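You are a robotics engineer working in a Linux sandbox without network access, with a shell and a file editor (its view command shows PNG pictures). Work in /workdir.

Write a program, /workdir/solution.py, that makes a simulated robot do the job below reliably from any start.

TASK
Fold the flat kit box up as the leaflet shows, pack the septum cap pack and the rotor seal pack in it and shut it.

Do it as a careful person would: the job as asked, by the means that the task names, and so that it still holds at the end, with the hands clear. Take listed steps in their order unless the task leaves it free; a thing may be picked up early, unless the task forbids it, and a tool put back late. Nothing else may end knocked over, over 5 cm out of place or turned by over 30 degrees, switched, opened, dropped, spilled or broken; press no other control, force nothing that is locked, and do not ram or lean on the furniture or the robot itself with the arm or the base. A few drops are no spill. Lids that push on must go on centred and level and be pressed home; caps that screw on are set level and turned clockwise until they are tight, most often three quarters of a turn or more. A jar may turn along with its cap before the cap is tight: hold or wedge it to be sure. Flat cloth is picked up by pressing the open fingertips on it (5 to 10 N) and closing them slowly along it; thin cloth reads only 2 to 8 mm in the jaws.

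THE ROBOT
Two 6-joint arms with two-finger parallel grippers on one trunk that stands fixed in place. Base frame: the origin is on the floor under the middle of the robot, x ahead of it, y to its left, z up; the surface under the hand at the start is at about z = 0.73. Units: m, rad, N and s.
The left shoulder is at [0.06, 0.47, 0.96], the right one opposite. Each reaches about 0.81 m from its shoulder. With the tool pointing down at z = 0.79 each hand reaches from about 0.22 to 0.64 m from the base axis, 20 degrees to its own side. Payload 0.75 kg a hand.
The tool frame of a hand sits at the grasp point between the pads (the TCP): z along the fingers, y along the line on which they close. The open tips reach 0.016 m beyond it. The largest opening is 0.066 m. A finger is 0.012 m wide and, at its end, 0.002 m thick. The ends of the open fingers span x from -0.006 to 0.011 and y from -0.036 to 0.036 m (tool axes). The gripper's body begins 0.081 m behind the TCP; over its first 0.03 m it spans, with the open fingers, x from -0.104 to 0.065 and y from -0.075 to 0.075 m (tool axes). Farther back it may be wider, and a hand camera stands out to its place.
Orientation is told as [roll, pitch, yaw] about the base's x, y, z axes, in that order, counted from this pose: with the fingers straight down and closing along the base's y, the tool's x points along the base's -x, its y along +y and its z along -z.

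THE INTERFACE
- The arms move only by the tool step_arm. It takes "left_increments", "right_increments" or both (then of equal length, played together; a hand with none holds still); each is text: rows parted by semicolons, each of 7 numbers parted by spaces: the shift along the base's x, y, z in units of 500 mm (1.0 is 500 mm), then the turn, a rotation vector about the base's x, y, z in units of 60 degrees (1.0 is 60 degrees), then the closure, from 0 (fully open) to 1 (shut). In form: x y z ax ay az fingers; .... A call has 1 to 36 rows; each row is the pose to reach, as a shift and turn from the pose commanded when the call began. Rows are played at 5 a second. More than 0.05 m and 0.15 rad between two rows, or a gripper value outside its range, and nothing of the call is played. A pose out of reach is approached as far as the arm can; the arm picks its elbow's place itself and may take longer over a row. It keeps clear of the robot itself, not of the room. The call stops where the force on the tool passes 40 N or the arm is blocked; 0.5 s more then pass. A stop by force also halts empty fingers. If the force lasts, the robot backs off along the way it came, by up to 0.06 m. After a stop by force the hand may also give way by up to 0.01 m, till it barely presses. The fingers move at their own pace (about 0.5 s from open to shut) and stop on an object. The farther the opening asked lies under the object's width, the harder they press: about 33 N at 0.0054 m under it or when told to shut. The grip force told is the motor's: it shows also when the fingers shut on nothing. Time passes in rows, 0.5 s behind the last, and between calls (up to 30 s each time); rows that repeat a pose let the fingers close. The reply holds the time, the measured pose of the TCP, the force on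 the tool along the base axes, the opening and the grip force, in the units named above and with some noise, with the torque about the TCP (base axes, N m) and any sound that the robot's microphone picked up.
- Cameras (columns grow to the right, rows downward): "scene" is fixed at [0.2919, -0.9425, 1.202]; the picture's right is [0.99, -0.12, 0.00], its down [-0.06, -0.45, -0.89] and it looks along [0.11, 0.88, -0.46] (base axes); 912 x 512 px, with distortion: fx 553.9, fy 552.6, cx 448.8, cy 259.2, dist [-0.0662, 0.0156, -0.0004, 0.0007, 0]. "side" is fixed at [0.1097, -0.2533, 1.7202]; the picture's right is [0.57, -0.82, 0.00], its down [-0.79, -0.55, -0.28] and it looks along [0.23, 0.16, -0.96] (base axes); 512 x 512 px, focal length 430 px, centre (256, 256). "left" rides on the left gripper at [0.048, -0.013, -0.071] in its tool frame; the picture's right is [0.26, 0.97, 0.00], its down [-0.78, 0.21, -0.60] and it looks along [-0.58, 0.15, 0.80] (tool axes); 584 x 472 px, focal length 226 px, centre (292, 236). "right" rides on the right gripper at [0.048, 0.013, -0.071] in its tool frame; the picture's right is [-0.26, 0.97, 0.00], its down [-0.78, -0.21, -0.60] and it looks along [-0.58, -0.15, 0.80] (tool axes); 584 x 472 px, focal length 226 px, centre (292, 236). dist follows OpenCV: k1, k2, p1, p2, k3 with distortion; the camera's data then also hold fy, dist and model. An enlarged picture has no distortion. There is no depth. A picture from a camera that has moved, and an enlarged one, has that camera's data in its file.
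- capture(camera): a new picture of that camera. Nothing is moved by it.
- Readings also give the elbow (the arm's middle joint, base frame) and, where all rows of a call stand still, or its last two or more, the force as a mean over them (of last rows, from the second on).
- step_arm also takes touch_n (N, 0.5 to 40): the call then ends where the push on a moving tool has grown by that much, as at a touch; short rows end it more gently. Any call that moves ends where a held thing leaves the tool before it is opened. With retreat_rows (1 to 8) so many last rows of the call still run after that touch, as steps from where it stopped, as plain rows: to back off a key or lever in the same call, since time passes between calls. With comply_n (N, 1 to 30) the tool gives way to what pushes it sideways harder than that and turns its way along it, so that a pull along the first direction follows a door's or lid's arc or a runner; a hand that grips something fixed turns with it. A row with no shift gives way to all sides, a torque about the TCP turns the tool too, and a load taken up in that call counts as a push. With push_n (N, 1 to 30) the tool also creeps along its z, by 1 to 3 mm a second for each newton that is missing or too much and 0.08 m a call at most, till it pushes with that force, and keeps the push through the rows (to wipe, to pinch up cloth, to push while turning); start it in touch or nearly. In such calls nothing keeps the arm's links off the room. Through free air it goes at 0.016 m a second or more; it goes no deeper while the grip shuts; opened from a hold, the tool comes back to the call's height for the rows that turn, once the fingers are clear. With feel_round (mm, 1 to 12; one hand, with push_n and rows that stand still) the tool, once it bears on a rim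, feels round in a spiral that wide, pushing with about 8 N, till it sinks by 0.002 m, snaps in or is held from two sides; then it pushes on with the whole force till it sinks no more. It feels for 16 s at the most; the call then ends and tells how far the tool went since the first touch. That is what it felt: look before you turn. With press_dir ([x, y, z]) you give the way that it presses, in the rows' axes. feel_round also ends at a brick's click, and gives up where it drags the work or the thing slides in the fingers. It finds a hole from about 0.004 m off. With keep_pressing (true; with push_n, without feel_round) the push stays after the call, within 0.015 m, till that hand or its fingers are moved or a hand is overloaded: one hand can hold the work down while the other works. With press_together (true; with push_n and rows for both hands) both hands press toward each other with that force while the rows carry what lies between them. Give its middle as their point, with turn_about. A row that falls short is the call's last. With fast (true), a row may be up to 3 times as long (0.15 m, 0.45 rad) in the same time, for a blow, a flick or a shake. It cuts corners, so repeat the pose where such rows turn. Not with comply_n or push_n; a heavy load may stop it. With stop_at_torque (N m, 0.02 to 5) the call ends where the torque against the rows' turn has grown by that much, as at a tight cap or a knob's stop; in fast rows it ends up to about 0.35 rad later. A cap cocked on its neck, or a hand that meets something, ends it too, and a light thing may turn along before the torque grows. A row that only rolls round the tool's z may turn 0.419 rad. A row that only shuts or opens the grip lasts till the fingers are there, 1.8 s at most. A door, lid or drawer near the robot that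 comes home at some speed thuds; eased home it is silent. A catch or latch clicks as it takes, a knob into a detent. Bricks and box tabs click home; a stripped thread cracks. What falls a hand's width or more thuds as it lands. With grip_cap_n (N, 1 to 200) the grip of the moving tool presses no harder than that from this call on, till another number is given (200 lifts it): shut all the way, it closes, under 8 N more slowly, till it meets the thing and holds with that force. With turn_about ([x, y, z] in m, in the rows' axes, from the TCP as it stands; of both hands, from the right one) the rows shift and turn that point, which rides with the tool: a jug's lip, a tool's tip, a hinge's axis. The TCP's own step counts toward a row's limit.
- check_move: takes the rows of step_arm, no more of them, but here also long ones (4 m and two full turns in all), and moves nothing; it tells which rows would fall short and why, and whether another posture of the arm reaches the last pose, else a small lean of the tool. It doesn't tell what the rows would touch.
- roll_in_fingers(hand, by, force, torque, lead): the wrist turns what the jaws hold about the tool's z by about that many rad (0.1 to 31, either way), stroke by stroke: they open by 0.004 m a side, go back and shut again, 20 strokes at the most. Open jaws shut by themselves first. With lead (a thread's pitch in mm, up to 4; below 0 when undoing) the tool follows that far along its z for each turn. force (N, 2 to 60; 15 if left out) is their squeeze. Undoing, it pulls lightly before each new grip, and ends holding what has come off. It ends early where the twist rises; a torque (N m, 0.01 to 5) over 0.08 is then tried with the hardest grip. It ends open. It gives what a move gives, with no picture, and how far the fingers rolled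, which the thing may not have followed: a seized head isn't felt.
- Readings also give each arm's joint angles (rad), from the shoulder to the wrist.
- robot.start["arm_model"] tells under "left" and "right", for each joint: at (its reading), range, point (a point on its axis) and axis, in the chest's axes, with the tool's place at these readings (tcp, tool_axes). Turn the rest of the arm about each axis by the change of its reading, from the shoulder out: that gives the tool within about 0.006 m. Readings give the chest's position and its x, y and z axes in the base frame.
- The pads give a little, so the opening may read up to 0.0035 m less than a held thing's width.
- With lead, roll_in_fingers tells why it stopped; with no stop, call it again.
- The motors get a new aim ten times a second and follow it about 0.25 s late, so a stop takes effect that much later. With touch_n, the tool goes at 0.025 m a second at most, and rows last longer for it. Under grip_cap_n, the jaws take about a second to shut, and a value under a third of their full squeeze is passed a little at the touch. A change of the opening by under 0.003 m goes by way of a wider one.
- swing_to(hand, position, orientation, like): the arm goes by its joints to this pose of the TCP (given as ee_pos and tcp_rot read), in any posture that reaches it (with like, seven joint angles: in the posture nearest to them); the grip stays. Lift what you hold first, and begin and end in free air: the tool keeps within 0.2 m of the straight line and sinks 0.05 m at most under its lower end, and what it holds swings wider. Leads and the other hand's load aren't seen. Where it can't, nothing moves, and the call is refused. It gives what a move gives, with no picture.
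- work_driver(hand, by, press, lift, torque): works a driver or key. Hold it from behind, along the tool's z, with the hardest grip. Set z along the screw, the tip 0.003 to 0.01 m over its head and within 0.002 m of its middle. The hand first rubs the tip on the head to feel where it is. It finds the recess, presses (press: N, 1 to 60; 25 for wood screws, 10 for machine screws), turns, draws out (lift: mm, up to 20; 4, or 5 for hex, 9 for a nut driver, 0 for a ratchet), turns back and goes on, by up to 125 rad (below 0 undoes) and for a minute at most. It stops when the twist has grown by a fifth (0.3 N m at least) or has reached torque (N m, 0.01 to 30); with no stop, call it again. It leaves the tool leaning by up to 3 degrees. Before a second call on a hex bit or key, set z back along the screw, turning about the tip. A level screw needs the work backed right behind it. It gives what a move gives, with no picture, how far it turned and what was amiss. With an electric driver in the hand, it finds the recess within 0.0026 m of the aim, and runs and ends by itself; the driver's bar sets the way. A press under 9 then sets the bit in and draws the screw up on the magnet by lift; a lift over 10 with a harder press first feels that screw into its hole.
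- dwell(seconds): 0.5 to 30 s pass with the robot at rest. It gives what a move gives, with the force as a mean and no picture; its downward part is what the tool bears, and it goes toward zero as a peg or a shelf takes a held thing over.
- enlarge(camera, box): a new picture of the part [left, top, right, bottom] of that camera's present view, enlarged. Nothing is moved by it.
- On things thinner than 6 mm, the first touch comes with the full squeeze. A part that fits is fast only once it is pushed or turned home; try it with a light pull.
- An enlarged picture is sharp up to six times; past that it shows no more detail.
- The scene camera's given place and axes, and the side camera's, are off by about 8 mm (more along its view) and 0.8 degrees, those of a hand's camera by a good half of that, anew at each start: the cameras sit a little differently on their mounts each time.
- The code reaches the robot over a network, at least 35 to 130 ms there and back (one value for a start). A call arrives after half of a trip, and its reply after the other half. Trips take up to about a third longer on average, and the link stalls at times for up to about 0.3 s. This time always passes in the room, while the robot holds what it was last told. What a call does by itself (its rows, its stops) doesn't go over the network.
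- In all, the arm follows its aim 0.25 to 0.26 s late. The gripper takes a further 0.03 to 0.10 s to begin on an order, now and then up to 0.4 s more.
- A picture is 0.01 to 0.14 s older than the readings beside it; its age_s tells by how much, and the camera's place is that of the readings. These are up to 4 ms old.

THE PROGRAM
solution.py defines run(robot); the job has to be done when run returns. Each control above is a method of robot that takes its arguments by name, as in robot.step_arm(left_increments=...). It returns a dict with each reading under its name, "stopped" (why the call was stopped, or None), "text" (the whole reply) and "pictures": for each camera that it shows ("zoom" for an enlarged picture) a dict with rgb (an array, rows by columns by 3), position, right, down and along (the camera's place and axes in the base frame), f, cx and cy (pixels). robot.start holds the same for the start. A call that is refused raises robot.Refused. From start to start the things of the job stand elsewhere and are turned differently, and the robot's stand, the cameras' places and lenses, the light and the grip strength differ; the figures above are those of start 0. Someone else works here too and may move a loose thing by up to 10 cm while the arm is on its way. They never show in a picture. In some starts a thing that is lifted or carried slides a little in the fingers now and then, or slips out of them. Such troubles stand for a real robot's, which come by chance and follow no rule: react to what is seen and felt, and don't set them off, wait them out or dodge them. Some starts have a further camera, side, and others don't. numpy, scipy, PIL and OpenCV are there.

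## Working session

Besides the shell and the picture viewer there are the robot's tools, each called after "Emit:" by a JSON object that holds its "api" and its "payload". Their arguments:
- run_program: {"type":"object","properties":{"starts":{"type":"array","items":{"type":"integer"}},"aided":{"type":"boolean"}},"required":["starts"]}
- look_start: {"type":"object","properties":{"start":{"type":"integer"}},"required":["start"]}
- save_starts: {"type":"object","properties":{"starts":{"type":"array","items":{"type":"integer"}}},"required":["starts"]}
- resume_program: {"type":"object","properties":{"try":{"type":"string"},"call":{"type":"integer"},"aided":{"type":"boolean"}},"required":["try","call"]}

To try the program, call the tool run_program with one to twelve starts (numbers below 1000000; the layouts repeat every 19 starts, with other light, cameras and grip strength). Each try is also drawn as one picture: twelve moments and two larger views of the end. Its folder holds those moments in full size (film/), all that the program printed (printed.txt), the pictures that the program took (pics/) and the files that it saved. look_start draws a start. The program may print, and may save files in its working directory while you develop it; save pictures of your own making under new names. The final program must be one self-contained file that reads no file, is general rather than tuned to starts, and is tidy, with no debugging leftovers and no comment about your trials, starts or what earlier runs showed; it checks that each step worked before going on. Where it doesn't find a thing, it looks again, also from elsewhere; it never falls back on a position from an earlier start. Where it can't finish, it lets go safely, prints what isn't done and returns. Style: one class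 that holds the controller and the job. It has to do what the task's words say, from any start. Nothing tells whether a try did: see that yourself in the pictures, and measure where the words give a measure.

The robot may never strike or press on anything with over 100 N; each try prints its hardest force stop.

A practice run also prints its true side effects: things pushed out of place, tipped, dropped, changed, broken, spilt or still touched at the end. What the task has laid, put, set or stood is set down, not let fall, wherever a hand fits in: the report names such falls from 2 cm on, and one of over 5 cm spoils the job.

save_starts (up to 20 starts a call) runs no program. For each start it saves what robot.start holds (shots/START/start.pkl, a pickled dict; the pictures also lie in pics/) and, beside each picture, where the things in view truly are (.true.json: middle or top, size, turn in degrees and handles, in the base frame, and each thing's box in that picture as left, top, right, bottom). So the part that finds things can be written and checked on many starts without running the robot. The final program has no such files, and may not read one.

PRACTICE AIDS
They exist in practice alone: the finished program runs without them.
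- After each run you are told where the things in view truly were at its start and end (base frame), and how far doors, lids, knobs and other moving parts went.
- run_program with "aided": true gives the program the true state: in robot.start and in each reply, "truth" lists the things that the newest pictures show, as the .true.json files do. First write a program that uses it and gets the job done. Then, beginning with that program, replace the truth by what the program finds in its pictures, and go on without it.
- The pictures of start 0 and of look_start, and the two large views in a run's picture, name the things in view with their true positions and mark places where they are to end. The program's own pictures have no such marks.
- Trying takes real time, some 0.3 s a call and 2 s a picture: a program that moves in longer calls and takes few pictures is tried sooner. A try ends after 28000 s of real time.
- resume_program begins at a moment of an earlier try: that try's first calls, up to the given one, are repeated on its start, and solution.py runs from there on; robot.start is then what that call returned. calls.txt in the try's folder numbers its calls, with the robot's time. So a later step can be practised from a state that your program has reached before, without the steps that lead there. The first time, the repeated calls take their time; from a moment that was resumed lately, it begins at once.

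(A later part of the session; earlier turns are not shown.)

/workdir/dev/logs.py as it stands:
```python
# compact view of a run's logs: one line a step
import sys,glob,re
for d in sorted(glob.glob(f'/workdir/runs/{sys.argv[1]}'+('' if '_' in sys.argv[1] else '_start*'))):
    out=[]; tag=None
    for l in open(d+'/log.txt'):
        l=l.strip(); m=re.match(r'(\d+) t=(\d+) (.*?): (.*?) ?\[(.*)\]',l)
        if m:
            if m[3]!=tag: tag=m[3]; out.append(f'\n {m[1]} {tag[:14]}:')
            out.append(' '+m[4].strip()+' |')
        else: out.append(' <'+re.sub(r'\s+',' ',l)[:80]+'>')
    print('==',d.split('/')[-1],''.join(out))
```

View /workdir/runs/064_start65/film.png

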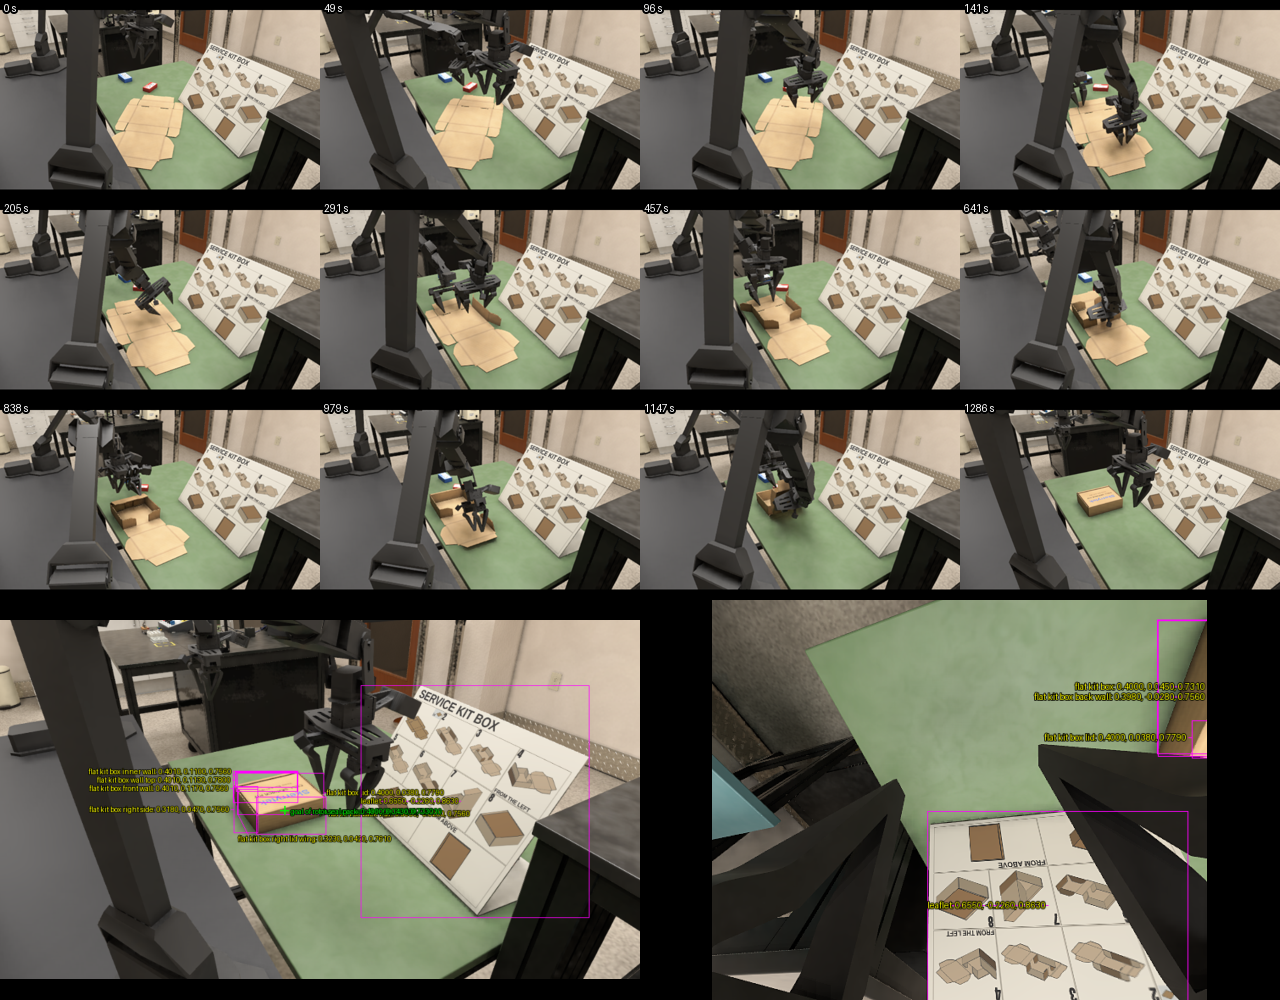

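```bash
cd /workdir; c(){ sed -E 's/dR\[[^]]*\] //g; s/fold_front\///; s/lock_front\///' | cut -c1-190; }; grep -E "lock_front" runs/064_start65/trace.txt | head -24 | c; echo; grep -E "lock_front" runs/064_start66/trace.txt | c;  for s in 57 59 61 62 63 64 65 66; do grep -c "lock_front/press" runs/064_start$s/trace.txt; grep -E "tuck_flap l at\[20 53|insist" runs/064_start$s/trace.txt | grep -E "at\[20 5" | c; done
```

```text
332 travel l at[48 132 57] e[-4 -5 1] F8 w0.2/0.0 g23 box[0 1] front=6 top=21 in=62
333 lock_front l at[48 54 53] e[8 2 -1] F9 w0.2/0.0 g23 box[0 1] front=20 top=7 in=28
335 travel r at[-50 64 81] e[-2 1 -4] F5 w42.1/41.7 g0 box[-1 0] 
336 lock_front r at[-50 63 26] e[0 -4 0] F19 w29.0/29.3 g0 box[-1 0] 
337 lock_front r at[-50 69 20] e[4 -4 5] F18 w4.0/0.0 g33 box[1 -5] nfe=91
338 press l at[48 56 50] e[4 0 -3] F7 w0.2/0.0 g23 r at[-50 69 20] e[4 -4 6] F16 w4.0/0.0 g34 box[1 -4] fs=92
339 press l at[48 56 50] e[4 0 -3] F9 w0.2/0.0 g23 r at[-50 69 20] e[4 -4 6] F17 w4.1/0.0 g33 box[1 -4] in=26
340 press l at[48 56 50] e[4 0 -4] F14 w0.2/0.0 g23 r at[-50 69 20] e[4 -4 6] F15 w4.1/0.0 g33 box[1 -4] 
341 press l at[48 56 50] e[4 1 -4] F23 w0.2/0.0 g23 r at[-50 69 20] e[4 -4 5] F15 w4.1/0.0 g33 box[1 -4] 
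342 press l at[48 56 50] e[4 1 -4] F21 w0.2/0.0 g23 r at[-50 69 20] e[4 -3 5] F11 w5.2/0.0 g4 box[1 -4] 
343 press l at[48 56 50] e[4 0 -4] F30 w0.2/0.0 g23 r at[-50 69 20] e[5 -3 5] F11 w5.2/0.0 g4 box[1 -4] 
344 press l at[48 56 50] e[4 1 -5] F37 w0.2/0.0 g22 r at[-50 69 20] e[5 -3 5] F11 w5.0/0.0 g4 box[1 -4] 
345 press l at[48 56 50] e[3 2 -4] F8 w0.2/0.0 g22 r at[-50 69 20] e[4 -3 6] F12 w4.0/0.0 g33 box[1 -3] ns=89
346 press l at[48 56 50] e[3 2 -4] F13 w0.2/0.0 g23 r at[-50 69 20] e[4 -3 5] F12 w4.0/0.0 g33 box[1 -3] 
347 press l at[48 56 50] e[3 2 -4] F17 w0.2/0.0 g22 r at[-50 69 20] e[4 -3 5] F11 w4.0/0.0 g33 box[1 -3] 
348 press l at[48 56 50] e[4 1 -4] F28 w0.2/0.0 g22 r at[-50 69 20] e[4 -3 5] F10 w4.0/0.0 g33 box[1 -3] 
349 press l at[48 56 50] e[3 1 -4] F27 w0.2/0.0 g22 r at[-50 69 20] e[4 -3 5] F12 w5.1/0.0 g4 box[1 -3] 
350 press l at[48 56 50] e[3 1 -5] F35 w0.2/0.0 g22 r at[-50 69 20] e[4 -3 5] F11 w5.1/0.0 g4 box[1 -3] 
351 press l at[53 54 52] e[0 0 0] F4 w0.2/0.2 g0 r at[-46 66 25] e[0 0 0] F3 w5.1/5.1 g4 box[1 -4] 
#    FAIL 351 row 3 (left hand):  52 N (the read press
391 travel l at[48 131 59] e[0 0 2] F4 w0.0/0.0 g26 box[0 0] 
392 lock_front l at[48 54 53] e[6 -3 8] F13 w0.0/0.0 g26 box[0 0] front=91 top=23 in=55 ffe=93
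394 travel r at[-50 64 81] e[-4 -2 -2] F6 w41.9/41.7 g0 box[0 0] 
395 lock_front r at[-50 63 26] e[1 3 6] F16 w29.4/29.3 g1 box[0 3] front=88 in=121 ffe=89 nfe=89

278 travel l at[48 130 60] e[-1 -2 0] F4 w0.0/0.0 g22 box[-1 0] 
279 lock_front l at[48 54 53] e[4 -2 7] F14 w0.0/0.0 g22 box[0 0] front=91 top=13 in=71
281 travel r at[-50 64 81] e[0 -2 -1] F5 w42.0/41.7 g0 box[0 0] 
282 lock_front r at[-50 63 26] e[1 3 10] F13 w29.9/29.3 g0 box[1 4] top=16 in=123 ffe=90
283 lock_front r at[-50 69 20] e[3 7 17] F20 w15.7/0.0 g33 box[3 8] top=34 in=126
284 press l at[48 56 50] e[3 -5 6] F11 w0.0/0.0 g23 r at[-50 69 20] e[3 9 17] F19 w13.0/0.0 g33 box[4 8] top=44
285 press l at[48 56 50] e[3 -5 5] F14 w0.0/0.0 g22 r at[-50 69 20] e[3 9 16] F16 w11.0/0.0 g33 box[4 9] top=52 in=124 fs=88
286 press l at[48 56 50] e[3 -6 4] F18 w0.0/0.0 g22 r at[-50 69 20] e[3 10 16] F13 w10.0/0.0 g33 box[4 9] top=57 in=122
287 press l at[48 56 50] e[4 -6 4] F24 w0.0/0.0 g22 r at[-50 69 20] e[3 9 16] F12 w10.0/0.0 g33 box[4 9] top=59
288 press l at[48 56 50] e[3 -6 2] F21 w0.0/0.0 g22 r at[-50 69 20] e[2 10 13] F9 w12.1/0.0 g4 box[4 9] top=80 in=100 ns=89
289 press l at[48 56 50] e[3 -7 1] F32 w0.0/0.0 g22 r at[-50 69 20] e[2 9 12] F8 w11.9/0.0 g3 box[4 9] top=90 in=90 fs=89
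290 lock_front l at[48 85 64] e[0 0 0] F14 w0.0/0.0 g23 r at[-50 63 33] e[-2 -1 -3] F18 w43.1/42.8 g0 box[3 9] 
291 lock_front r at[-50 63 78] e[0 1 -1] F7 w43.1/42.8 g0 box[3 9] 
7
457 shut/tuck_flap l at[20 53 82] e[1 1 -1] F13 w30.1/30.0 g0 box[-2 1] flap=113
6
493 shut/tuck_flap l at[20 53 82] e[1 1 1] F11 w29.8/30.0 g0 box[1 1] flap=114
6
500 shut/tuck_flap l at[20 53 82] e[0 1 -2] F12 w30.0/30.0 g0 box[0 0] flap=116
22
512 shut/tuck_flap l at[20 53 82] e[-2 2 -2] F11 w29.6/30.0 g0 box[1 0] flap=114
513 tuck_flap/insist l at[20 53 82] e[-1 0 -1] F8 w29.7/30.0 g0 box[1 0] flap=117
6
494 shut/tuck_flap l at[20 53 82] e[1 3 -1] F11 w30.0/30.0 g0 box[1 2] flap=115
495 tuck_flap/insist l at[20 53 82] e[2 0 0] F10 w30.0/30.0 g0 box[1 1] flap=121
7
514 shut/tuck_flap l at[20 53 82] e[3 2 0] F14 w29.6/30.0 g0 box[0 2] flap=114
515 tuck_flap/insist l at[20 53 82] e[3 1 1] F7 w29.8/30.0 g0 box[0 2] flap=116
516 tuck_flap/insist l at[20 53 82] e[1 -2 1] F6 w29.6/30.0 g0 box[1 2] back=87 lid=68
22
580 shut/tuck_flap l at[20 53 82] e[2 0 0] F11 w29.7/30.0 g0 box[0 0] flap=113
6
457 shut/tuck_flap l at[20 53 82] e[0 2 1] F13 w29.6/30.0 g0 box[1 2] flap=118
```

```bash
cd /workdir; sed -n 1,472p src/sight.py | sed -n '1,215p'
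```

```text
# ---------------------------------------------------------------------- the blank in pictures
# A "state" holds the box's x, y and yaw and then the hinge angle of every panel. A "view" is a
# picture with its camera (place, axes, f, centre) and the maps that are worked out from it.

NAMES = list(PANELS)
HINGE = {name: 3 + i for i, name in enumerate(NAMES)}      # a hinge angle's place in a state
ROUGH = np.r_[[15.0] * 3, [0.06] * 3]                      # a camera's slack before calibration
ERRORS = {"left": ARM_ERRORS, "right": ARM_ERRORS, "scene": np.r_[[9.0] * 3, [0.014] * 3]}
PLAY = {"left": np.repeat([1, 0.004], 3), "right": np.repeat([1, 0.004], 3),
        "scene": np.repeat([0.7, 0.0007], 3)}              # a camera's slack after calibration
DIRECTIONS = 8                                             # bins for the direction of edges


def rise(value, low, high):
    return np.clip((value - low) / (high - low), 0, 1)


def blurred(image, sigma):
    return cv2.GaussianBlur(image, (0, 0), sigma)


def pixel(image, uv):
    """Values of a map at picture coordinates, interpolated; 0 outside."""
    flat = (uv - 0.5).astype(np.float32).reshape(-1, uv.shape[-2], 2)
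    return cv2.remap(image, flat, None, cv2.INTER_LINEAR).reshape(uv.shape[:-1] + image.shape[2:])


def panel_at(points):
    """Number of the panel that covers each point of the flat blank; -1 for none."""
    cells = np.clip(points + [140, 300], 0, [279, 489]).astype(np.int16)
    return PANEL_MAP[cells[..., 1], cells[..., 0]]


def draw_panel_map():
    image = np.full((490, 280), -1, np.int8)
    for i, (*_, outline) in enumerate(PANELS.values()):
        corners = np.round((np.array(outline) + [139.5, 299.5]) * 16).astype(np.int32)
        cv2.fillPoly(image, [corners], i, shift=4)
    return image


def sample_edges(step):
    """Points along all outlines: panel, place, outward way and the hinge there (0 for none)."""
    slots = [(0, [(x, 63), (x, 68), (x + 37, 68), (x + 37, 63)]) for x in (-63, 26)]
    rows = []
    for i, outline in list(enumerate(panel[3] for panel in PANELS.values())) + slots:
        for a, b in zip(np.array(outline, float), np.roll(outline, -1, 0)):
            length = np.linalg.norm(b - a)
            out, count = np.array([b[1] - a[1], a[0] - b[0]]) / length, round(length / step)
            for part in (np.arange(count) + 0.5) / max(count, 1):
                point = a + (b - a) * part
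                other = panel_at(point + 1.4 * out)
                joined = other >= 0 and PANELS[NAMES[max(i, other)]][0] == NAMES[min(i, other)]
                rows.append((i, *point, 0, *out, 0, max(i, other) if joined else 0))
    rows = np.array(rows, np.float32)
    return rows[:, 0].astype(int), rows[:, 1:4], rows[:, 4:7], rows[:, 7].astype(int)


PANEL_MAP = draw_panel_map()
OUTSIDE = sum(sign * ndimage.distance_transform_edt(np.pad(PANEL_MAP + 1, 200).astype(bool) == (sign < 0))
              for sign in (1, -1))                         # distance from the blank's outline
COARSE_EDGES, FINE_EDGES = sample_edges(13), sample_edges(5)


def panel_frames(states):
    """Axes and origins that take the flat blank's points to the world: per state and panel."""
    angles = np.radians(states[:, 2:]).astype(np.float32)
    axes = np.zeros((len(states), len(NAMES), 3, 3), np.float32)
    origins = np.zeros((len(states), len(NAMES), 3), np.float32)
    for i, (parent, hinge, outward, _) in enumerate(PANELS.values()):
        spin = np.cross(np.eye(3), np.cross([*outward, 0], UP) if parent else UP)
        angle = angles[:, i + 1 if parent else 0, None, None]
        turn = np.eye(3) + np.sin(angle) * spin + (1 - np.cos(angle)) * (spin @ spin)
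        if parent:
            j, pivot = NAMES.index(parent), np.float32([*hinge, 0])
            axes[:, i] = axes[:, j] @ turn
            origins[:, i] = origins[:, j] + (axes[:, j] - axes[:, i]) @ pivot
        else:
            axes[:, i], origins[:, i, :2], origins[:, i, 2] = turn, states[:, :2], CARD / 2
    return axes, origins


def edge_points(states, edges, eye):
    """Edge samples on the faces that are turned to the eye: their places, their outward ways and
    their faces' normals, per state."""
    panels, points, outs, hinges = edges
    axes, origins = (part[:, panels] for part in panel_frames(states))
    place = np.einsum("npij,pj->npi", axes, points) + origins
    out = np.einsum("npij,pj->npi", axes, outs)
    face = np.sign(np.einsum("npi,npi->np", np.float32(eye) - place, axes[..., 2]))[..., None]
    mitre = np.tan(np.radians(np.clip(states[:, 3 + hinges, None], -100, 100), dtype="f") / 2)
    mitre *= np.where(mitre * face < 0, np.float32(0.4), 1)        # outer corners are rounded
    return place + CARD / 2 * face * (axes[..., 2] - mitre * out), out, face * axes[..., 2]


def in_sight(states, edges, places, eye):
    """Whether each edge sample is an edge at all, and no other panel hides it from the eye."""
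    panels, _, _, hinges = edges
    seen = (hinges == 0) | (np.abs(states[:, 3 + hinges]) > 25)
    axes, origins = panel_frames(states)
    for i in range(1, len(NAMES)):
        local = (places - origins[:, i, None]) @ axes[:, i]
        source = (np.float32(eye) - origins[:, i, None]) @ axes[:, i]
        n, p = np.nonzero(seen & (local[..., 2] * np.sign(source[..., 2]) < -0.5) & (panels != i))
        a, b = local[n, p], source[n, 0]
        seen[n, p] = panel_at(a[:, :2] + (b - a)[:, :2] * (a[:, 2:] / (a - b)[:, 2:])) != i
    return seen


def given_pose(picture):
    return dict(place=np.array(picture["position"]) * 1000 - TABLE,
                axes=np.column_stack([picture[way] for way in ("right", "down", "along")]))


def project(view, points):
    local = (points - np.float32(view["place"])) @ np.float32(view["axes"])
    return local[..., :2] * (view["f"] / np.maximum(local[..., 2:], 1)) + np.float32(view["centre"])


def nudged(view, change):
    """The view with its camera shifted and turned a little."""
    return dict(view, place=view["place"] + change[:3], axes=rotation(change[3:]) @ view["axes"])


def read_picture(picture):
    """Maps of a picture: tone (brightness and two hues, counted from the table's), and how
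    surely each pixel is table, card, or at least not hidden by the dark robot."""
    rgb = blurred(picture["rgb"].astype(np.float32), 0.7)
    red, green, blue = cv2.split(np.log(rgb + 5))
    tone = cv2.merge([green, red - green, green - blue])
    greenest = (tone[..., 2] - tone[..., 1] > 0.3) & (tone[..., 1] < 0.02) & (green > 4.2)
    if greenest.sum() < 2000:
        return None
    cast = np.median(tone[greenest][::7], axis=0)
    tone -= cast
    light, warm, yellow = cv2.split(tone)
    glare = rise(rgb[..., 0], 238, 248) * rise(rgb[..., 2], 250, 240)
    table = rise(warm, 0.14, 0.09) * rise(yellow, -0.2, -0.14) * (1 - glare)
    card = rise(warm + yellow + 0.17 * np.minimum(light, 0), 0.12, 0.22) * rise(warm, 0.17, 0.23)
    card = np.maximum(card, glare) * rise(warm, 0.8, 0.65)
    robot = (light < -0.55) & (card < 0.5) & (table < 0.5)
    robot = cv2.morphologyEx(robot.astype(np.uint8), cv2.MORPH_OPEN, np.ones((5, 5)))
    known = 1 - cv2.dilate(robot, np.ones((7, 7))).astype(np.float32)
    return dict(tone=tone, cast=cast, kinds=cv2.merge([table * known, card * known, known]),
                f=picture["f"], centre=np.array([picture["cx"], picture["cy"]]))


def edge_maps(view, spot, reach):
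    """The view at a size to suit the reach (mm at the spot), with maps of how near each pixel
    is to an edge of each direction."""
    size = min(1, 0.75 * max(np.linalg.norm(view["place"] - spot), 150) / view["f"])
    shrunk = partial(cv2.resize, dsize=None, fx=size, fy=size, interpolation=cv2.INTER_AREA)
    tone = shrunk(view["tone"]) * np.float32([1, 1.5, 0.7])
    x, y = (cv2.Sobel(tone, -1, dx, 1 - dx, scale=1 / 8) for dx in (1, 0))
    a, b = (blurred(part @ np.ones(3, "f"), 0.7) for part in (x * x - y * y, 2 * x * y))
    power = np.hypot(a, b) + 1e-9
    ridge = power / (power + 0.035 ** 2) * (power / cv2.dilate(power, np.ones((5, 5)))) ** 2
    maps = [np.maximum(a * cos(turn).astype("f") + b * sin(turn).astype("f"), 0) / power
            for turn in np.arange(DIRECTIONS) * 360 / DIRECTIONS]
    width = 0.75 * reach
    near = [np.minimum(blurred(ridge * part ** 3, width) * (1.25 * width + 0.5), 1) for part in maps]
    pad = partial(np.pad, pad_width=((1, 1), (1, 1), (0, 0)))
    return dict(view, f=view["f"] * size, centre=view["centre"] * size + 1, reach=reach,
                near=pad(np.dstack(near)), kinds=pad(blurred(shrunk(view["kinds"]), width / 2)))


def evidence(view, places, outs, normals):
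    """For edge samples: how far each speaks for an edge of card there, and its weight."""
    def cell(uv):
        return (np.clip(uv[..., 1], 0, height - 1).astype(np.int32) * width
                + np.clip(uv[..., 0], 0, width - 1).astype(np.int32))

    height, width, _ = view["kinds"].shape
    uv, step = project(view, places), 2.5 + view["reach"]
    inner, along = project(view, places - step * outs), project(view, places + np.cross(outs, normals)) - uv
    direction = np.arctan2(along[..., 0], -along[..., 1]) * (DIRECTIONS / np.pi)
    edge = view["near"].ravel()[cell(uv) * DIRECTIONS + np.rint(direction).astype(np.int32) % DIRECTIONS]
    kinds = view["kinds"].reshape(-1, 3)
    within, beyond, known = kinds[cell(inner)], kinds[cell(2 * uv - inner)], kinds[cell(uv), 2]
    weight = np.minimum(np.hypot(along[..., 0], along[..., 1]) * 1.6, 1) * known
    return edge * within[..., 1] * (0.8 + 0.5 * beyond[..., 0]) - 0.25 - 0.6 * within[..., 0], weight


def subset(edges, chosen):
    return tuple(part[chosen] for part in edges)


def cover(view, states, panels):
    """How much more card than table the panels cover beside the other ones, for each state."""
    def outlines(panels):
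        return [np.rint(16 * (np.clip(project(view, np.float32(PANELS[NAMES[i]][3]) @ axes[:, i, :, :2].transpose(0, 2, 1)
                                              + origins[:, i, None]), -1e4, 1e4) / 3 - 0.5)).astype(np.int32)
                for i in panels]

    axes, origins = panel_frames(states)
    gain = cv2.resize(view["kinds"] @ np.float32([-1, 1, 0]), None, fx=1 / 3, fy=1 / 3, interpolation=cv2.INTER_AREA)
    for outline in outlines(set(range(len(NAMES))) - set(panels)):
        cv2.fillPoly(gain, outline[:1], 0, shift=4)
    sums = []
    for shapes in zip(*outlines(panels)):
        mask = np.zeros(gain.shape, np.uint8)
        for shape in shapes:
            cv2.fillPoly(mask, [shape], 1, shift=4)
        sums.append(gain[mask.view(bool)].sum())
    return np.array(sums)


def rate_folds(views, states, panels):
    """How well the edges of these panels fit the views, for each state."""
    edges, total = subset(COARSE_EDGES, np.isin(COARSE_EDGES[0], panels)), 0
    for view in views:
        places, outs, normals = edge_points(states, edges, view["place"])
        value, weight = evidence(view, places, outs, normals)
```

```bash
cd /workdir; sed -n '216,472p' src/sight.py
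```

```text
        weight *= in_sight(states, edges, places, view["place"]) * np.where(edges[3], 0.6, 1)
        total += (value * weight).sum(1) + 0.05 * cover(view, states, panels)
    return total - 1000 * (places[..., 2].min(1) < -2)


def rate_poses(views, state, shifts, panels):
    """How well these panels fit the views once the box is shifted and turned."""
    edges, total = subset(COARSE_EDGES, np.isin(COARSE_EDGES[0], panels)), 0
    turns = np.float32([yawed(turn).T for turn in shifts[:, 2]])
    centre = np.float32([*state[:2], 0])
    centres = np.float32(centre + shifts * [1, 1, 0])[:, None]
    for view in views:
        parts = edge_points(state[None], edges, view["place"])
        places, outs, normals = (part[in_sight(state[None], edges, parts[0], view["place"])]
                                 for part in parts)
        value, weight = evidence(view, (places - centre) @ turns + centres, outs @ turns, normals @ turns)
        total += (value * weight).sum(1)
    return total


def match_edges(view, state, reach, panels):
    """Looks for each visible edge sample across its line. Gives how it moves with the state and
    the camera, how far off the edge was found, and how clear that is (all in mm there)."""
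    edges, eye = subset(FINE_EDGES, np.isin(FINE_EDGES[0], panels)), view["place"]
    places = edge_points(state[None], edges, eye)[0]
    known = pixel(view["kinds"], project(view, places))[0, :, 2] > 0.5
    edges = subset(edges, in_sight(state[None], edges, places, eye)[0] & known)
    if not len(edges[0]):
        return np.zeros((0, len(state) + 6)), np.zeros(0), np.zeros(0)
    places, outs, normals = edge_points(state + np.vstack([0 * state, 0.05 * np.eye(len(state))]), edges, eye)
    moved, place, out, normal = project(view, places), places[0], outs[0], normals[0]
    uv, scale = moved[0], view["f"] / np.linalg.norm(place - eye, axis=1)[:, None]
    along = project(view, place + np.cross(out, normal)) - uv
    length = np.linalg.norm(along, axis=1, keepdims=True) + 1e-9
    across = along[:, ::-1] * [1, -1] / length
    spread = np.sum(across * (project(view, place + out) - uv), 1, keepdims=True)
    across, scale = across * np.sign(spread), np.maximum(scale, 0.7)
    cut = np.sum(across * (project(view, place - CARD * normal) - uv), 1, keepdims=True) / scale
    offsets = np.arange(-reach, reach + 0.01, 0.25)

    def line(start):
        return uv[:, None] + (across * scale)[:, None] * (offsets + start)[..., None]

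    def contrast(start):
        change = sum(pixel(view["tone"], line(start + 0.5) + side * along[:, None])
                     - pixel(view["tone"], line(start - 0.5) + side * along[:, None])
                     for side in (-1.7, 0, 1.7))
        return np.linalg.norm(change * np.float32([1, 1.5, 0.7]), axis=2) / 3

    strength = np.sqrt(contrast(0)) + 0.5 * np.sqrt(contrast(np.maximum(cut, 0) * (edges[3] == 0)[:, None]))
    strength *= pixel(view["kinds"], line(-1.5))[..., 1] * pixel(view["kinds"], line(0))[..., 2]
    best = np.argmax(strength * np.exp(-0.3 * (offsets / reach) ** 2), 1)
    clear = rise(strength.max(1), 0.22, 0.5) * (np.abs(offsets[best]) < reach - 0.1)
    shifts = [(shifted - uv) / 0.05 for shifted in moved[1:]]
    for change in np.diag([0.1] * 3 + [0.001] * 3):
        shifts.append((project(nudged(view, change), place) - uv) / change.sum())
    clear *= np.minimum(length[:, 0] / 0.8, 1) * rise(np.abs(spread / scale)[:, 0], 0, 0.3)
    return np.sum(np.array(shifts) * across / scale, 2).T, offsets[best], clear


def refine(views, state, slack, reaches, panels=range(len(NAMES))):
    """Fits the state (known within slack) and the cameras (each within its view's "slack") to
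    the edges. Gives the state, the cameras' corrections and the covariance of them all."""
    count = len(state)
    prior = np.r_[slack, np.ravel([view["slack"] for view in views])] ** -2.0
    change = np.zeros(len(prior))
    for reach in reaches:
        rows, gaps, weights = [], [], []
        for i, view in enumerate(views):
            columns = np.r_[:count, count + 6 * i:count + 6 * i + 6]
            slopes, gap, weight = match_edges(nudged(view, change[columns[count:]]),
                                              state + change[:count], reach, panels)
            rows.append(np.zeros((len(gap), len(prior))))
            rows[-1][:, columns] = slopes
            gaps.append(gap)
            weights.append(weight)
        rows, gaps, weights = np.vstack(rows), np.concatenate(gaps), np.concatenate(weights)
        step, spread = np.zeros(len(prior)), max(reach / 4, 0.6)
        for width in (3 * spread, 2 * spread, spread, spread):
            weight = weights / (1 + ((gaps - rows @ step) / width) ** 2) ** 2 / (2 * width) ** 2
            covariance = np.linalg.inv(rows.T @ (rows * weight[:, None]) + np.diag(prior))
            step = covariance @ (rows.T @ (weight * gaps) - prior * change)
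        change += step
    return state + change[:count], change[count:].reshape(-1, 6), covariance


def on_level(view, uv, height):
    """The points at this height that the pixels show; far off for those above the horizon."""
    rays = np.c_[(uv - view["centre"]) / view["f"], np.ones(len(uv))] @ view["axes"].T
    return view["place"] + rays * (height - view["place"][2]) / np.minimum(rays[:, 2:], -0.01)


def find_blank(views):
    """Rough pose of the flat blank: where its shape covers most card and least table."""
    ground = lattice(np.arange(0, 900, 6.0), np.arange(-750, 750, 6.0), [CARD]).reshape(150, 250, 3)
    plan = sum(pixel(view["kinds"], project(view, ground)) @ np.float32([-1, 1, 0]) for view in views)
    spots, fits = lattice(*[np.arange(-300, 301, 6.0)] * 2, [0]), {}
    for yaw in range(-180, 180, 4):
        shape = np.float32(panel_at((spots @ yawed(yaw))[:, :2]) >= 0).reshape(101, 101)
        shape = 1.5 * shape - 0.5 * cv2.dilate(shape, np.ones((11, 11)))
        _, fit, _, (j, i) = cv2.minMaxLoc(cv2.filter2D(plan, -1, shape, borderType=cv2.BORDER_CONSTANT))
        fits[fit] = np.r_[ground[i, j, :2], yaw]
    return fits[max(fits)]


def lay_over(view, pose):
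    """The camera's correction that lays the flat blank over the card and off the table, and the
    share of the pixels that then agree."""
    def depth(change):
        x, y, _ = ((on_level(nudged(view, change), uv, CARD) - [*pose[:2], 0]) @ yawed(pose[2])).T
        return ndimage.map_coordinates(OUTSIDE, [y + 499.5, x + 339.5], order=1, mode="nearest")

    def misfit(x):
        return np.r_[np.sqrt(np.log1p(np.maximum(depth(x * view["slack"]) * weight, 0) ** 2)), x]

    uv = lattice(*(np.arange(4.5, size, 8) for size in view["tone"].shape[1::-1]))
    table, card, _ = pixel(view["kinds"], uv).T
    distance = np.linalg.norm(on_level(view, uv, CARD) - view["place"], axis=1)
    patch = ndimage.label(view["kinds"][..., 1] > 0.5)[0][tuple(uv.astype(int).T[::-1])]
    start = depth(np.zeros(6))
    keep = (start < 90) & ((table > 0.8) | ((card > 0.8) & np.isin(patch, patch[start < -15])))
    uv, weight = uv[keep], (np.sign(card - table) * 0.15 * view["f"] / distance)[keep]
    fit = least_squares(misfit, np.zeros(6), ftol=1e-3, max_nfev=40)
    inside = depth(fit.x * view["slack"]) < 0
    return fit.x * view["slack"], (inside & (weight > 0)).sum() / ((inside | (weight > 0)).sum() + 20)


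def camera_pose(shot, errors):
    """Place and axes of the camera that took a shot, given the errors of its arm or mount."""
    if shot["camera"] not in HANDS:
        return nudged(shot["mount"], errors)
    p, R = forward(shot["camera"], shot["joints"], errors)
    mount = nudged(shot["mount"], errors[6:12])
    return dict(place=p + R @ mount["place"], axes=R @ mount["axes"])


def sighting(view, pose):
    """Where a view's camera stands in the frame of the flat blank, and how exactly that is
    known; None if the blank isn't seen well."""
    change, agreement = lay_over(view, pose)
    if agreement < 0.75:
        return None
    view, flat = nudged(view, change), np.r_[pose, np.zeros(len(NAMES))]
    _, (change,), covariance = refine([dict(view, slack=ROUGH)], flat, 0 * flat + 1e-3, (6, 4, 2.5, 2))
    view, turn = nudged(view, change), yawed(-pose[2])
    covariance = covariance[-6:, -6:] + np.diag([0.4 ** 2] * 3 + [0.0015 ** 2] * 3) * (view["camera"] in HANDS)
    return dict({key: view[key] for key in ("camera", "joints", "mount")},
                place=turn @ (view["place"] - [*pose[:2], 0]), axes=turn @ view["axes"],
                weights=np.linalg.cholesky(np.linalg.inv(covariance)).T)


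def calibrated(sightings, pose, errors):
    """The blank's pose and the errors of the arms and cameras that best explain the sightings."""
    def unpacked(x):
        pose, *parts = np.split(x * scale, np.cumsum([3] + [len(ERRORS[name]) for name in ERRORS])[:-1])
        return pose, dict(zip(ERRORS, parts))

    def misfit(x):
        (pose, errors), parts = unpacked(x), [x[3:]]
        for seen in sightings:
            camera = camera_pose(seen, errors[seen["camera"]])
            turn = camera["axes"] @ (yawed(pose[2]) @ seen["axes"]).T
            gap = seen["weights"] @ np.r_[camera["place"] - placed(pose, seen["place"]),
                                          (turn - turn.T)[[2, 0, 1], [1, 2, 0]] / 2]
            parts.append(gap / (1 + gap @ gap / 20) ** 0.25)
        return np.concatenate(parts)

    scale = np.concatenate([[10, 10, 2], *ERRORS.values()])
    start = np.concatenate([pose, *(errors[name] for name in ERRORS)]) / scale
    return unpacked(least_squares(misfit, start, ftol=1e-3).x)


def family(names):
    """Numbers of these panels and of all that hang on them."""
    names = list(names)
    for name, (parent, *_) in PANELS.items():
        names += [name] * (parent in names)
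    return [i for i, name in enumerate(NAMES) if name in names]


def list_folds():
    """For each part of the box: the hinges that move together, and the angles they can have."""
    front, bend = lattice(np.arange(0, 98, 4), np.arange(0, 186, 4)).T
    top = np.interp(bend, (0, 45, 112, 180), (0, 4, 42, 90))
    folds = {"inner wall": (("front wall", "wall top", "inner wall"), np.c_[front, top, bend - top]),
             "lid": (("back wall", "lid"), lattice(np.arange(0, 96, 4), np.arange(0, 110, 2.5)))}
    for end in ("far", "near"):
        folds[f"{end} side"] = ((f"{end} side", f"{end} front ear", f"{end} back ear"),
                                lattice(np.arange(0, 115, 2), np.arange(-48, 1, 6))[:, [0, 1, 1]])
    for name in NAMES:
        if name.endswith(("ear", "wing", "flap")):
            folds[name] = ((name,), np.arange(-60 * name.endswith("ear"), 135, 2)[:, None])
    return folds


FOLDS = list_folds()
CHAINS = {"inner wall": ("left", 110), "lid": ("right", -140)}     # who views them, and at which y
LOCKED = ("front wall", "wall top", "inner wall", "far side", "near side", "far front ear",
          "near front ear")                                # these stand square once the tabs are in


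def refolded(views, state, part):
    """The state with the part folded as the views show it. A change has to win clearly."""
    names, angles = FOLDS[part]
    hinges = [HINGE[name] for name in names]
    states = np.tile(state, (len(angles) + 1, 1))
    states[1:, hinges] = angles
    change = np.abs(states - state).max(1)
    rates = rate_folds(views, states, family(names)) - rise(change, 0, 12)
    return states[np.argmax(rates)]


def fit_share(views, state):
    """The share of the edges in sight that are found where the state has them, and their number."""
    total = count = 0
    for view in views:
        places, outs, normals = edge_points(state[None], COARSE_EDGES, view["place"])
        value, weight = evidence(view, places, outs, normals)
        weight = weight * in_sight(state[None], COARSE_EDGES, places, view["place"])
        total, count = total + (weight * (value > 0.1)).sum(), count + weight.sum()
    return total / (count + 10)


def unmoved(parts):
    """Numbers of the panels that stay where they are when these parts are folded."""
    moved = family(name for part in parts for name in FOLDS[part][0])
    return [i for i in range(len(NAMES)) if i not in moved]


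def relocated(views, state, parts, span=130, step=10):
    """The state with the box where the views show it, up to the span away."""
    views = [edge_maps(view, placed(state, [0, -30, 0]), 0.67 * step) for view in views]
    steps, turns = np.arange(-span, span + 1, step), np.arange(-span / 4, span / 4 + 1, step / 2)
    shifts = lattice(turns, steps, steps)[:, [1, 2, 0]]
    rates = [rate_poses(views, state, some, unmoved(parts)) for some in np.split(shifts, len(turns))]
    return state + np.r_[shifts[np.argmax(rates)], 0 * state[3:]]


def tracked(views, state, parts):
    """The state that the views show, if the box lies about as in the given one and these parts
    may have been folded anew; and how well it fits."""
    state = relocated(views, state, parts, 24, 6)
    square = []
    if "inner wall" not in parts and state[HINGE["wall top"]] > 75:     # the front is locked
        square = [HINGE[name] for name in LOCKED]
    slack = np.r_[6, 6, 3, 1e-3, np.ones(len(NAMES) - 1)]
    state[square], slack[square] = 89.7, 1e-3
    state, changes, _ = refine(views, state, slack, (6, 4, 2.5), unmoved(parts))
    mapped = [nudged(edge_maps(view, placed(state, [0, -30, 0]), 1.6), change)
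              for view, change in zip(views, changes)]
    for part in parts:
        state = refolded(mapped, state, part)
    slack[4:] = 1.5
    slack[[HINGE[name] for part in parts for name in FOLDS[part][0]]] = 5
    slack[square] = 1e-3
    state, _, _ = refine(views, state, slack, (3, 2.5, 2))
    return state, fit_share(mapped, state)
```

```bash
cd /workdir; grep -h "fold_front/lock_front l at\[48 54" runs/06[34]_*/trace.txt | sed -E 's/dR\[[^]]*\] //g; s/.*at\[48 54 53\]//' | cut -c1-100; python dev/logs.py 063_start56 | sed -n 2p | cut -c1-400; cat src/{head,sight,packs,arms,looks,steps}.py > tmp/all.py; python dev/lint.py tmp/all.py | head -20; for f in head sight packs arms looks steps; do awk -v f=$f 'length>100{print f":"FNR": "$0}' src/$f.py; done
```

```text
 e[5 -2 8] F13 w0.1/0.0 g22 box[1 0] front=91 top=14 in=69
 e[3 -2 7] F15 w0.3/0.0 g26 box[0 1] front=91 top=19 in=61 nfe=94
 e[10 3 -1] F10 w0.0/0.0 g23 box[1 0] front=22 top=4 in=33
 e[4 -2 7] F14 w0.2/0.0 g24 box[1 0] front=91 top=17 in=68
 e[4 -2 6] F14 w0.2/0.0 g23 box[0 1] front=91 top=13 in=79
 e[9 -1 8] F15 w0.0/0.0 g22 box[0 1] front=91 top=20 in=63 ffe=103 nfe=104
 e[4 -3 9] F14 w0.1/0.0 g25 box[-1 0] front=91 top=16 in=63
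 e[8 -2 9] F12 w0.0/0.0 g25 box[0 0] front=91 top=13 in=70
 e[7 -1 8] F15 w0.0/0.0 g18 box[1 0] front=91 top=25 in=54 ffe=103 nfe=102
 e[10 1 -1] F13 w0.1/0.0 g26 box[0 1] front=13 top=1 in=43
 e[11 1 8] F14 w0.0/0.0 g26 box[0 1] front=91 top=12 in=76
 e[9 -2 10] F14 w0.1/0.0 g24 box[1 1] front=91 top=22 in=55 ffe=93 nfe=93
 e[7 -1 9] F15 w0.1/0.0 g20 box[0 0] front=91 top=21 in=51 ffe=95 nfe=96
 e[8 2 -1] F9 w0.2/0.0 g23 box[0 1] front=20 top=7 in=28
 e[6 -3 8] F13 w0.0/0.0 g26 box[0 0] front=91 top=23 in=55 ffe=93
 e[4 -2 7] F14 w0.0/0.0 g22 box[0 0] front=91 top=13 in=71
 44 survey: q89 | <PACK sep [435 192 38] v3> <PACK rot [568 88 11] v3> <PACK sep [435 192 38]> <PACK sep [474 182 -90]> <PACK rot [570 88 11]> <PACK rot [570 88 11]> <PACK rot [569 88 11]> <PACK rot [575 180 0]> q88 |
unused local p jacobian
unused local R jacobian
unused local ridge edge_maps
unused local moved unmoved
unused local parts relocated
unused local last play
unused local i play
unused local part play
unused local gap withdraw
unused local shift withdraw
unused local frames slide_box
unused local part genexpr
unused local x genexpr
unused local lean genexpr
unused local ends drag
unused local turn genexpr
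unused local lean genexpr
unused local other put_aside
unused local top raise_front
unused local x pack
sight:62: OUTSIDE = sum(sign * ndimage.distance_transform_edt(np.pad(PANEL_MAP + 1, 200).astype(bool) == (sign < 0))
sight:163:     near = [np.minimum(blurred(ridge * part ** 3, width) * (1.25 * width + 0.5), 1) for part in maps]
sight:177:     inner, along = project(view, places - step * outs), project(view, places + np.cross(outs, normals)) - uv
sight:179:     edge = view["near"].ravel()[cell(uv) * DIRECTIONS + np.rint(direction).astype(np.int32) % DIRECTIONS]
sight:183:     return edge * within[..., 1] * (0.8 + 0.5 * beyond[..., 0]) - 0.25 - 0.6 * within[..., 0], weight
sight:193:         return [np.rint(16 * (np.clip(project(view, np.float32(PANELS[NAMES[i]][3]) @ axes[:, i, :, :2].transpose(0, 2, 1)
sight:194:                                               + origins[:, i, None]), -1e4, 1e4) / 3 - 0.5)).astype(np.int32)
sight:198:     gain = cv2.resize(view["kinds"] @ np.float32([-1, 1, 0]), None, fx=1 / 3, fy=1 / 3, interpolation=cv2.INTER_AREA)
sight:231:         value, weight = evidence(view, (places - centre) @ turns + centres, outs @ turns, normals @ turns)
sight:245:     places, outs, normals = edge_points(state + np.vstack([0 * state, 0.05 * np.eye(len(state))]), edges, eye)
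sight:265:     strength = np.sqrt(contrast(0)) + 0.5 * np.sqrt(contrast(np.maximum(cut, 0) * (edges[3] == 0)[:, None]))
sight:311:     plan = sum(pixel(view["kinds"], project(view, ground)) @ np.float32([-1, 1, 0]) for view in views)
sight:316:         _, fit, _, (j, i) = cv2.minMaxLoc(cv2.filter2D(plan, -1, shape, borderType=cv2.BORDER_CONSTANT))
sight:340:     return fit.x * view["slack"], (inside & (weight > 0)).sum() / ((inside | (weight > 0)).sum() + 20)
sight:359:     _, (change,), covariance = refine([dict(view, slack=ROUGH)], flat, 0 * flat + 1e-3, (6, 4, 2.5, 2))
sight:361:     covariance = covariance[-6:, -6:] + np.diag([0.4 ** 2] * 3 + [0.0015 ** 2] * 3) * (view["camera"] in HANDS)
sight:370:         pose, *parts = np.split(x * scale, np.cumsum([3] + [len(ERRORS[name]) for name in ERRORS])[:-1])
sight:400:     folds = {"inner wall": (("front wall", "wall top", "inner wall"), np.c_[front, top, bend - top]),
sight:450:     rates = [rate_poses(views, state, some, unmoved(parts)) for some in np.split(shifts, len(turns))]
arms:163:         start, goal = (self.lifted(hand, end["p"], end["R"], height) for end in (self.aim[hand], way))
steps:80:         """Ways in which the left hand can take a pack across its width, with room for the fingers."""
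steps:84:                     along + np.array([-8, 8]), np.ravel(np.outer((1, -1), gap / 2 + np.array([0, 7]))), [0])), name):
steps:143:         """Takes the pack in the left hand over to the way and down. False if it didn't get there."""
steps:169:                      and (self.folded or panel_at(within(self.box, footprint(name, spot, 6))).max() < 0)]
steps:204:             for angle in (2, 5, 9, 13, 18, 23, 28, 34, 40, *[40 if panel == "inner wall" else 46] * 2):
steps:379:                        *((120 + 4 * self.turns[panel], -18, (0, 10)) if panel == "flap" else (172,)))
steps:445:         """The right hand lowers the lid while the left one bends the flap in past the front wall."""
steps:480:         self.move("right", dict(down, speed=25), dict(force=-(6 + min(2 * attempt, 6)) * UP, rows=3),
```

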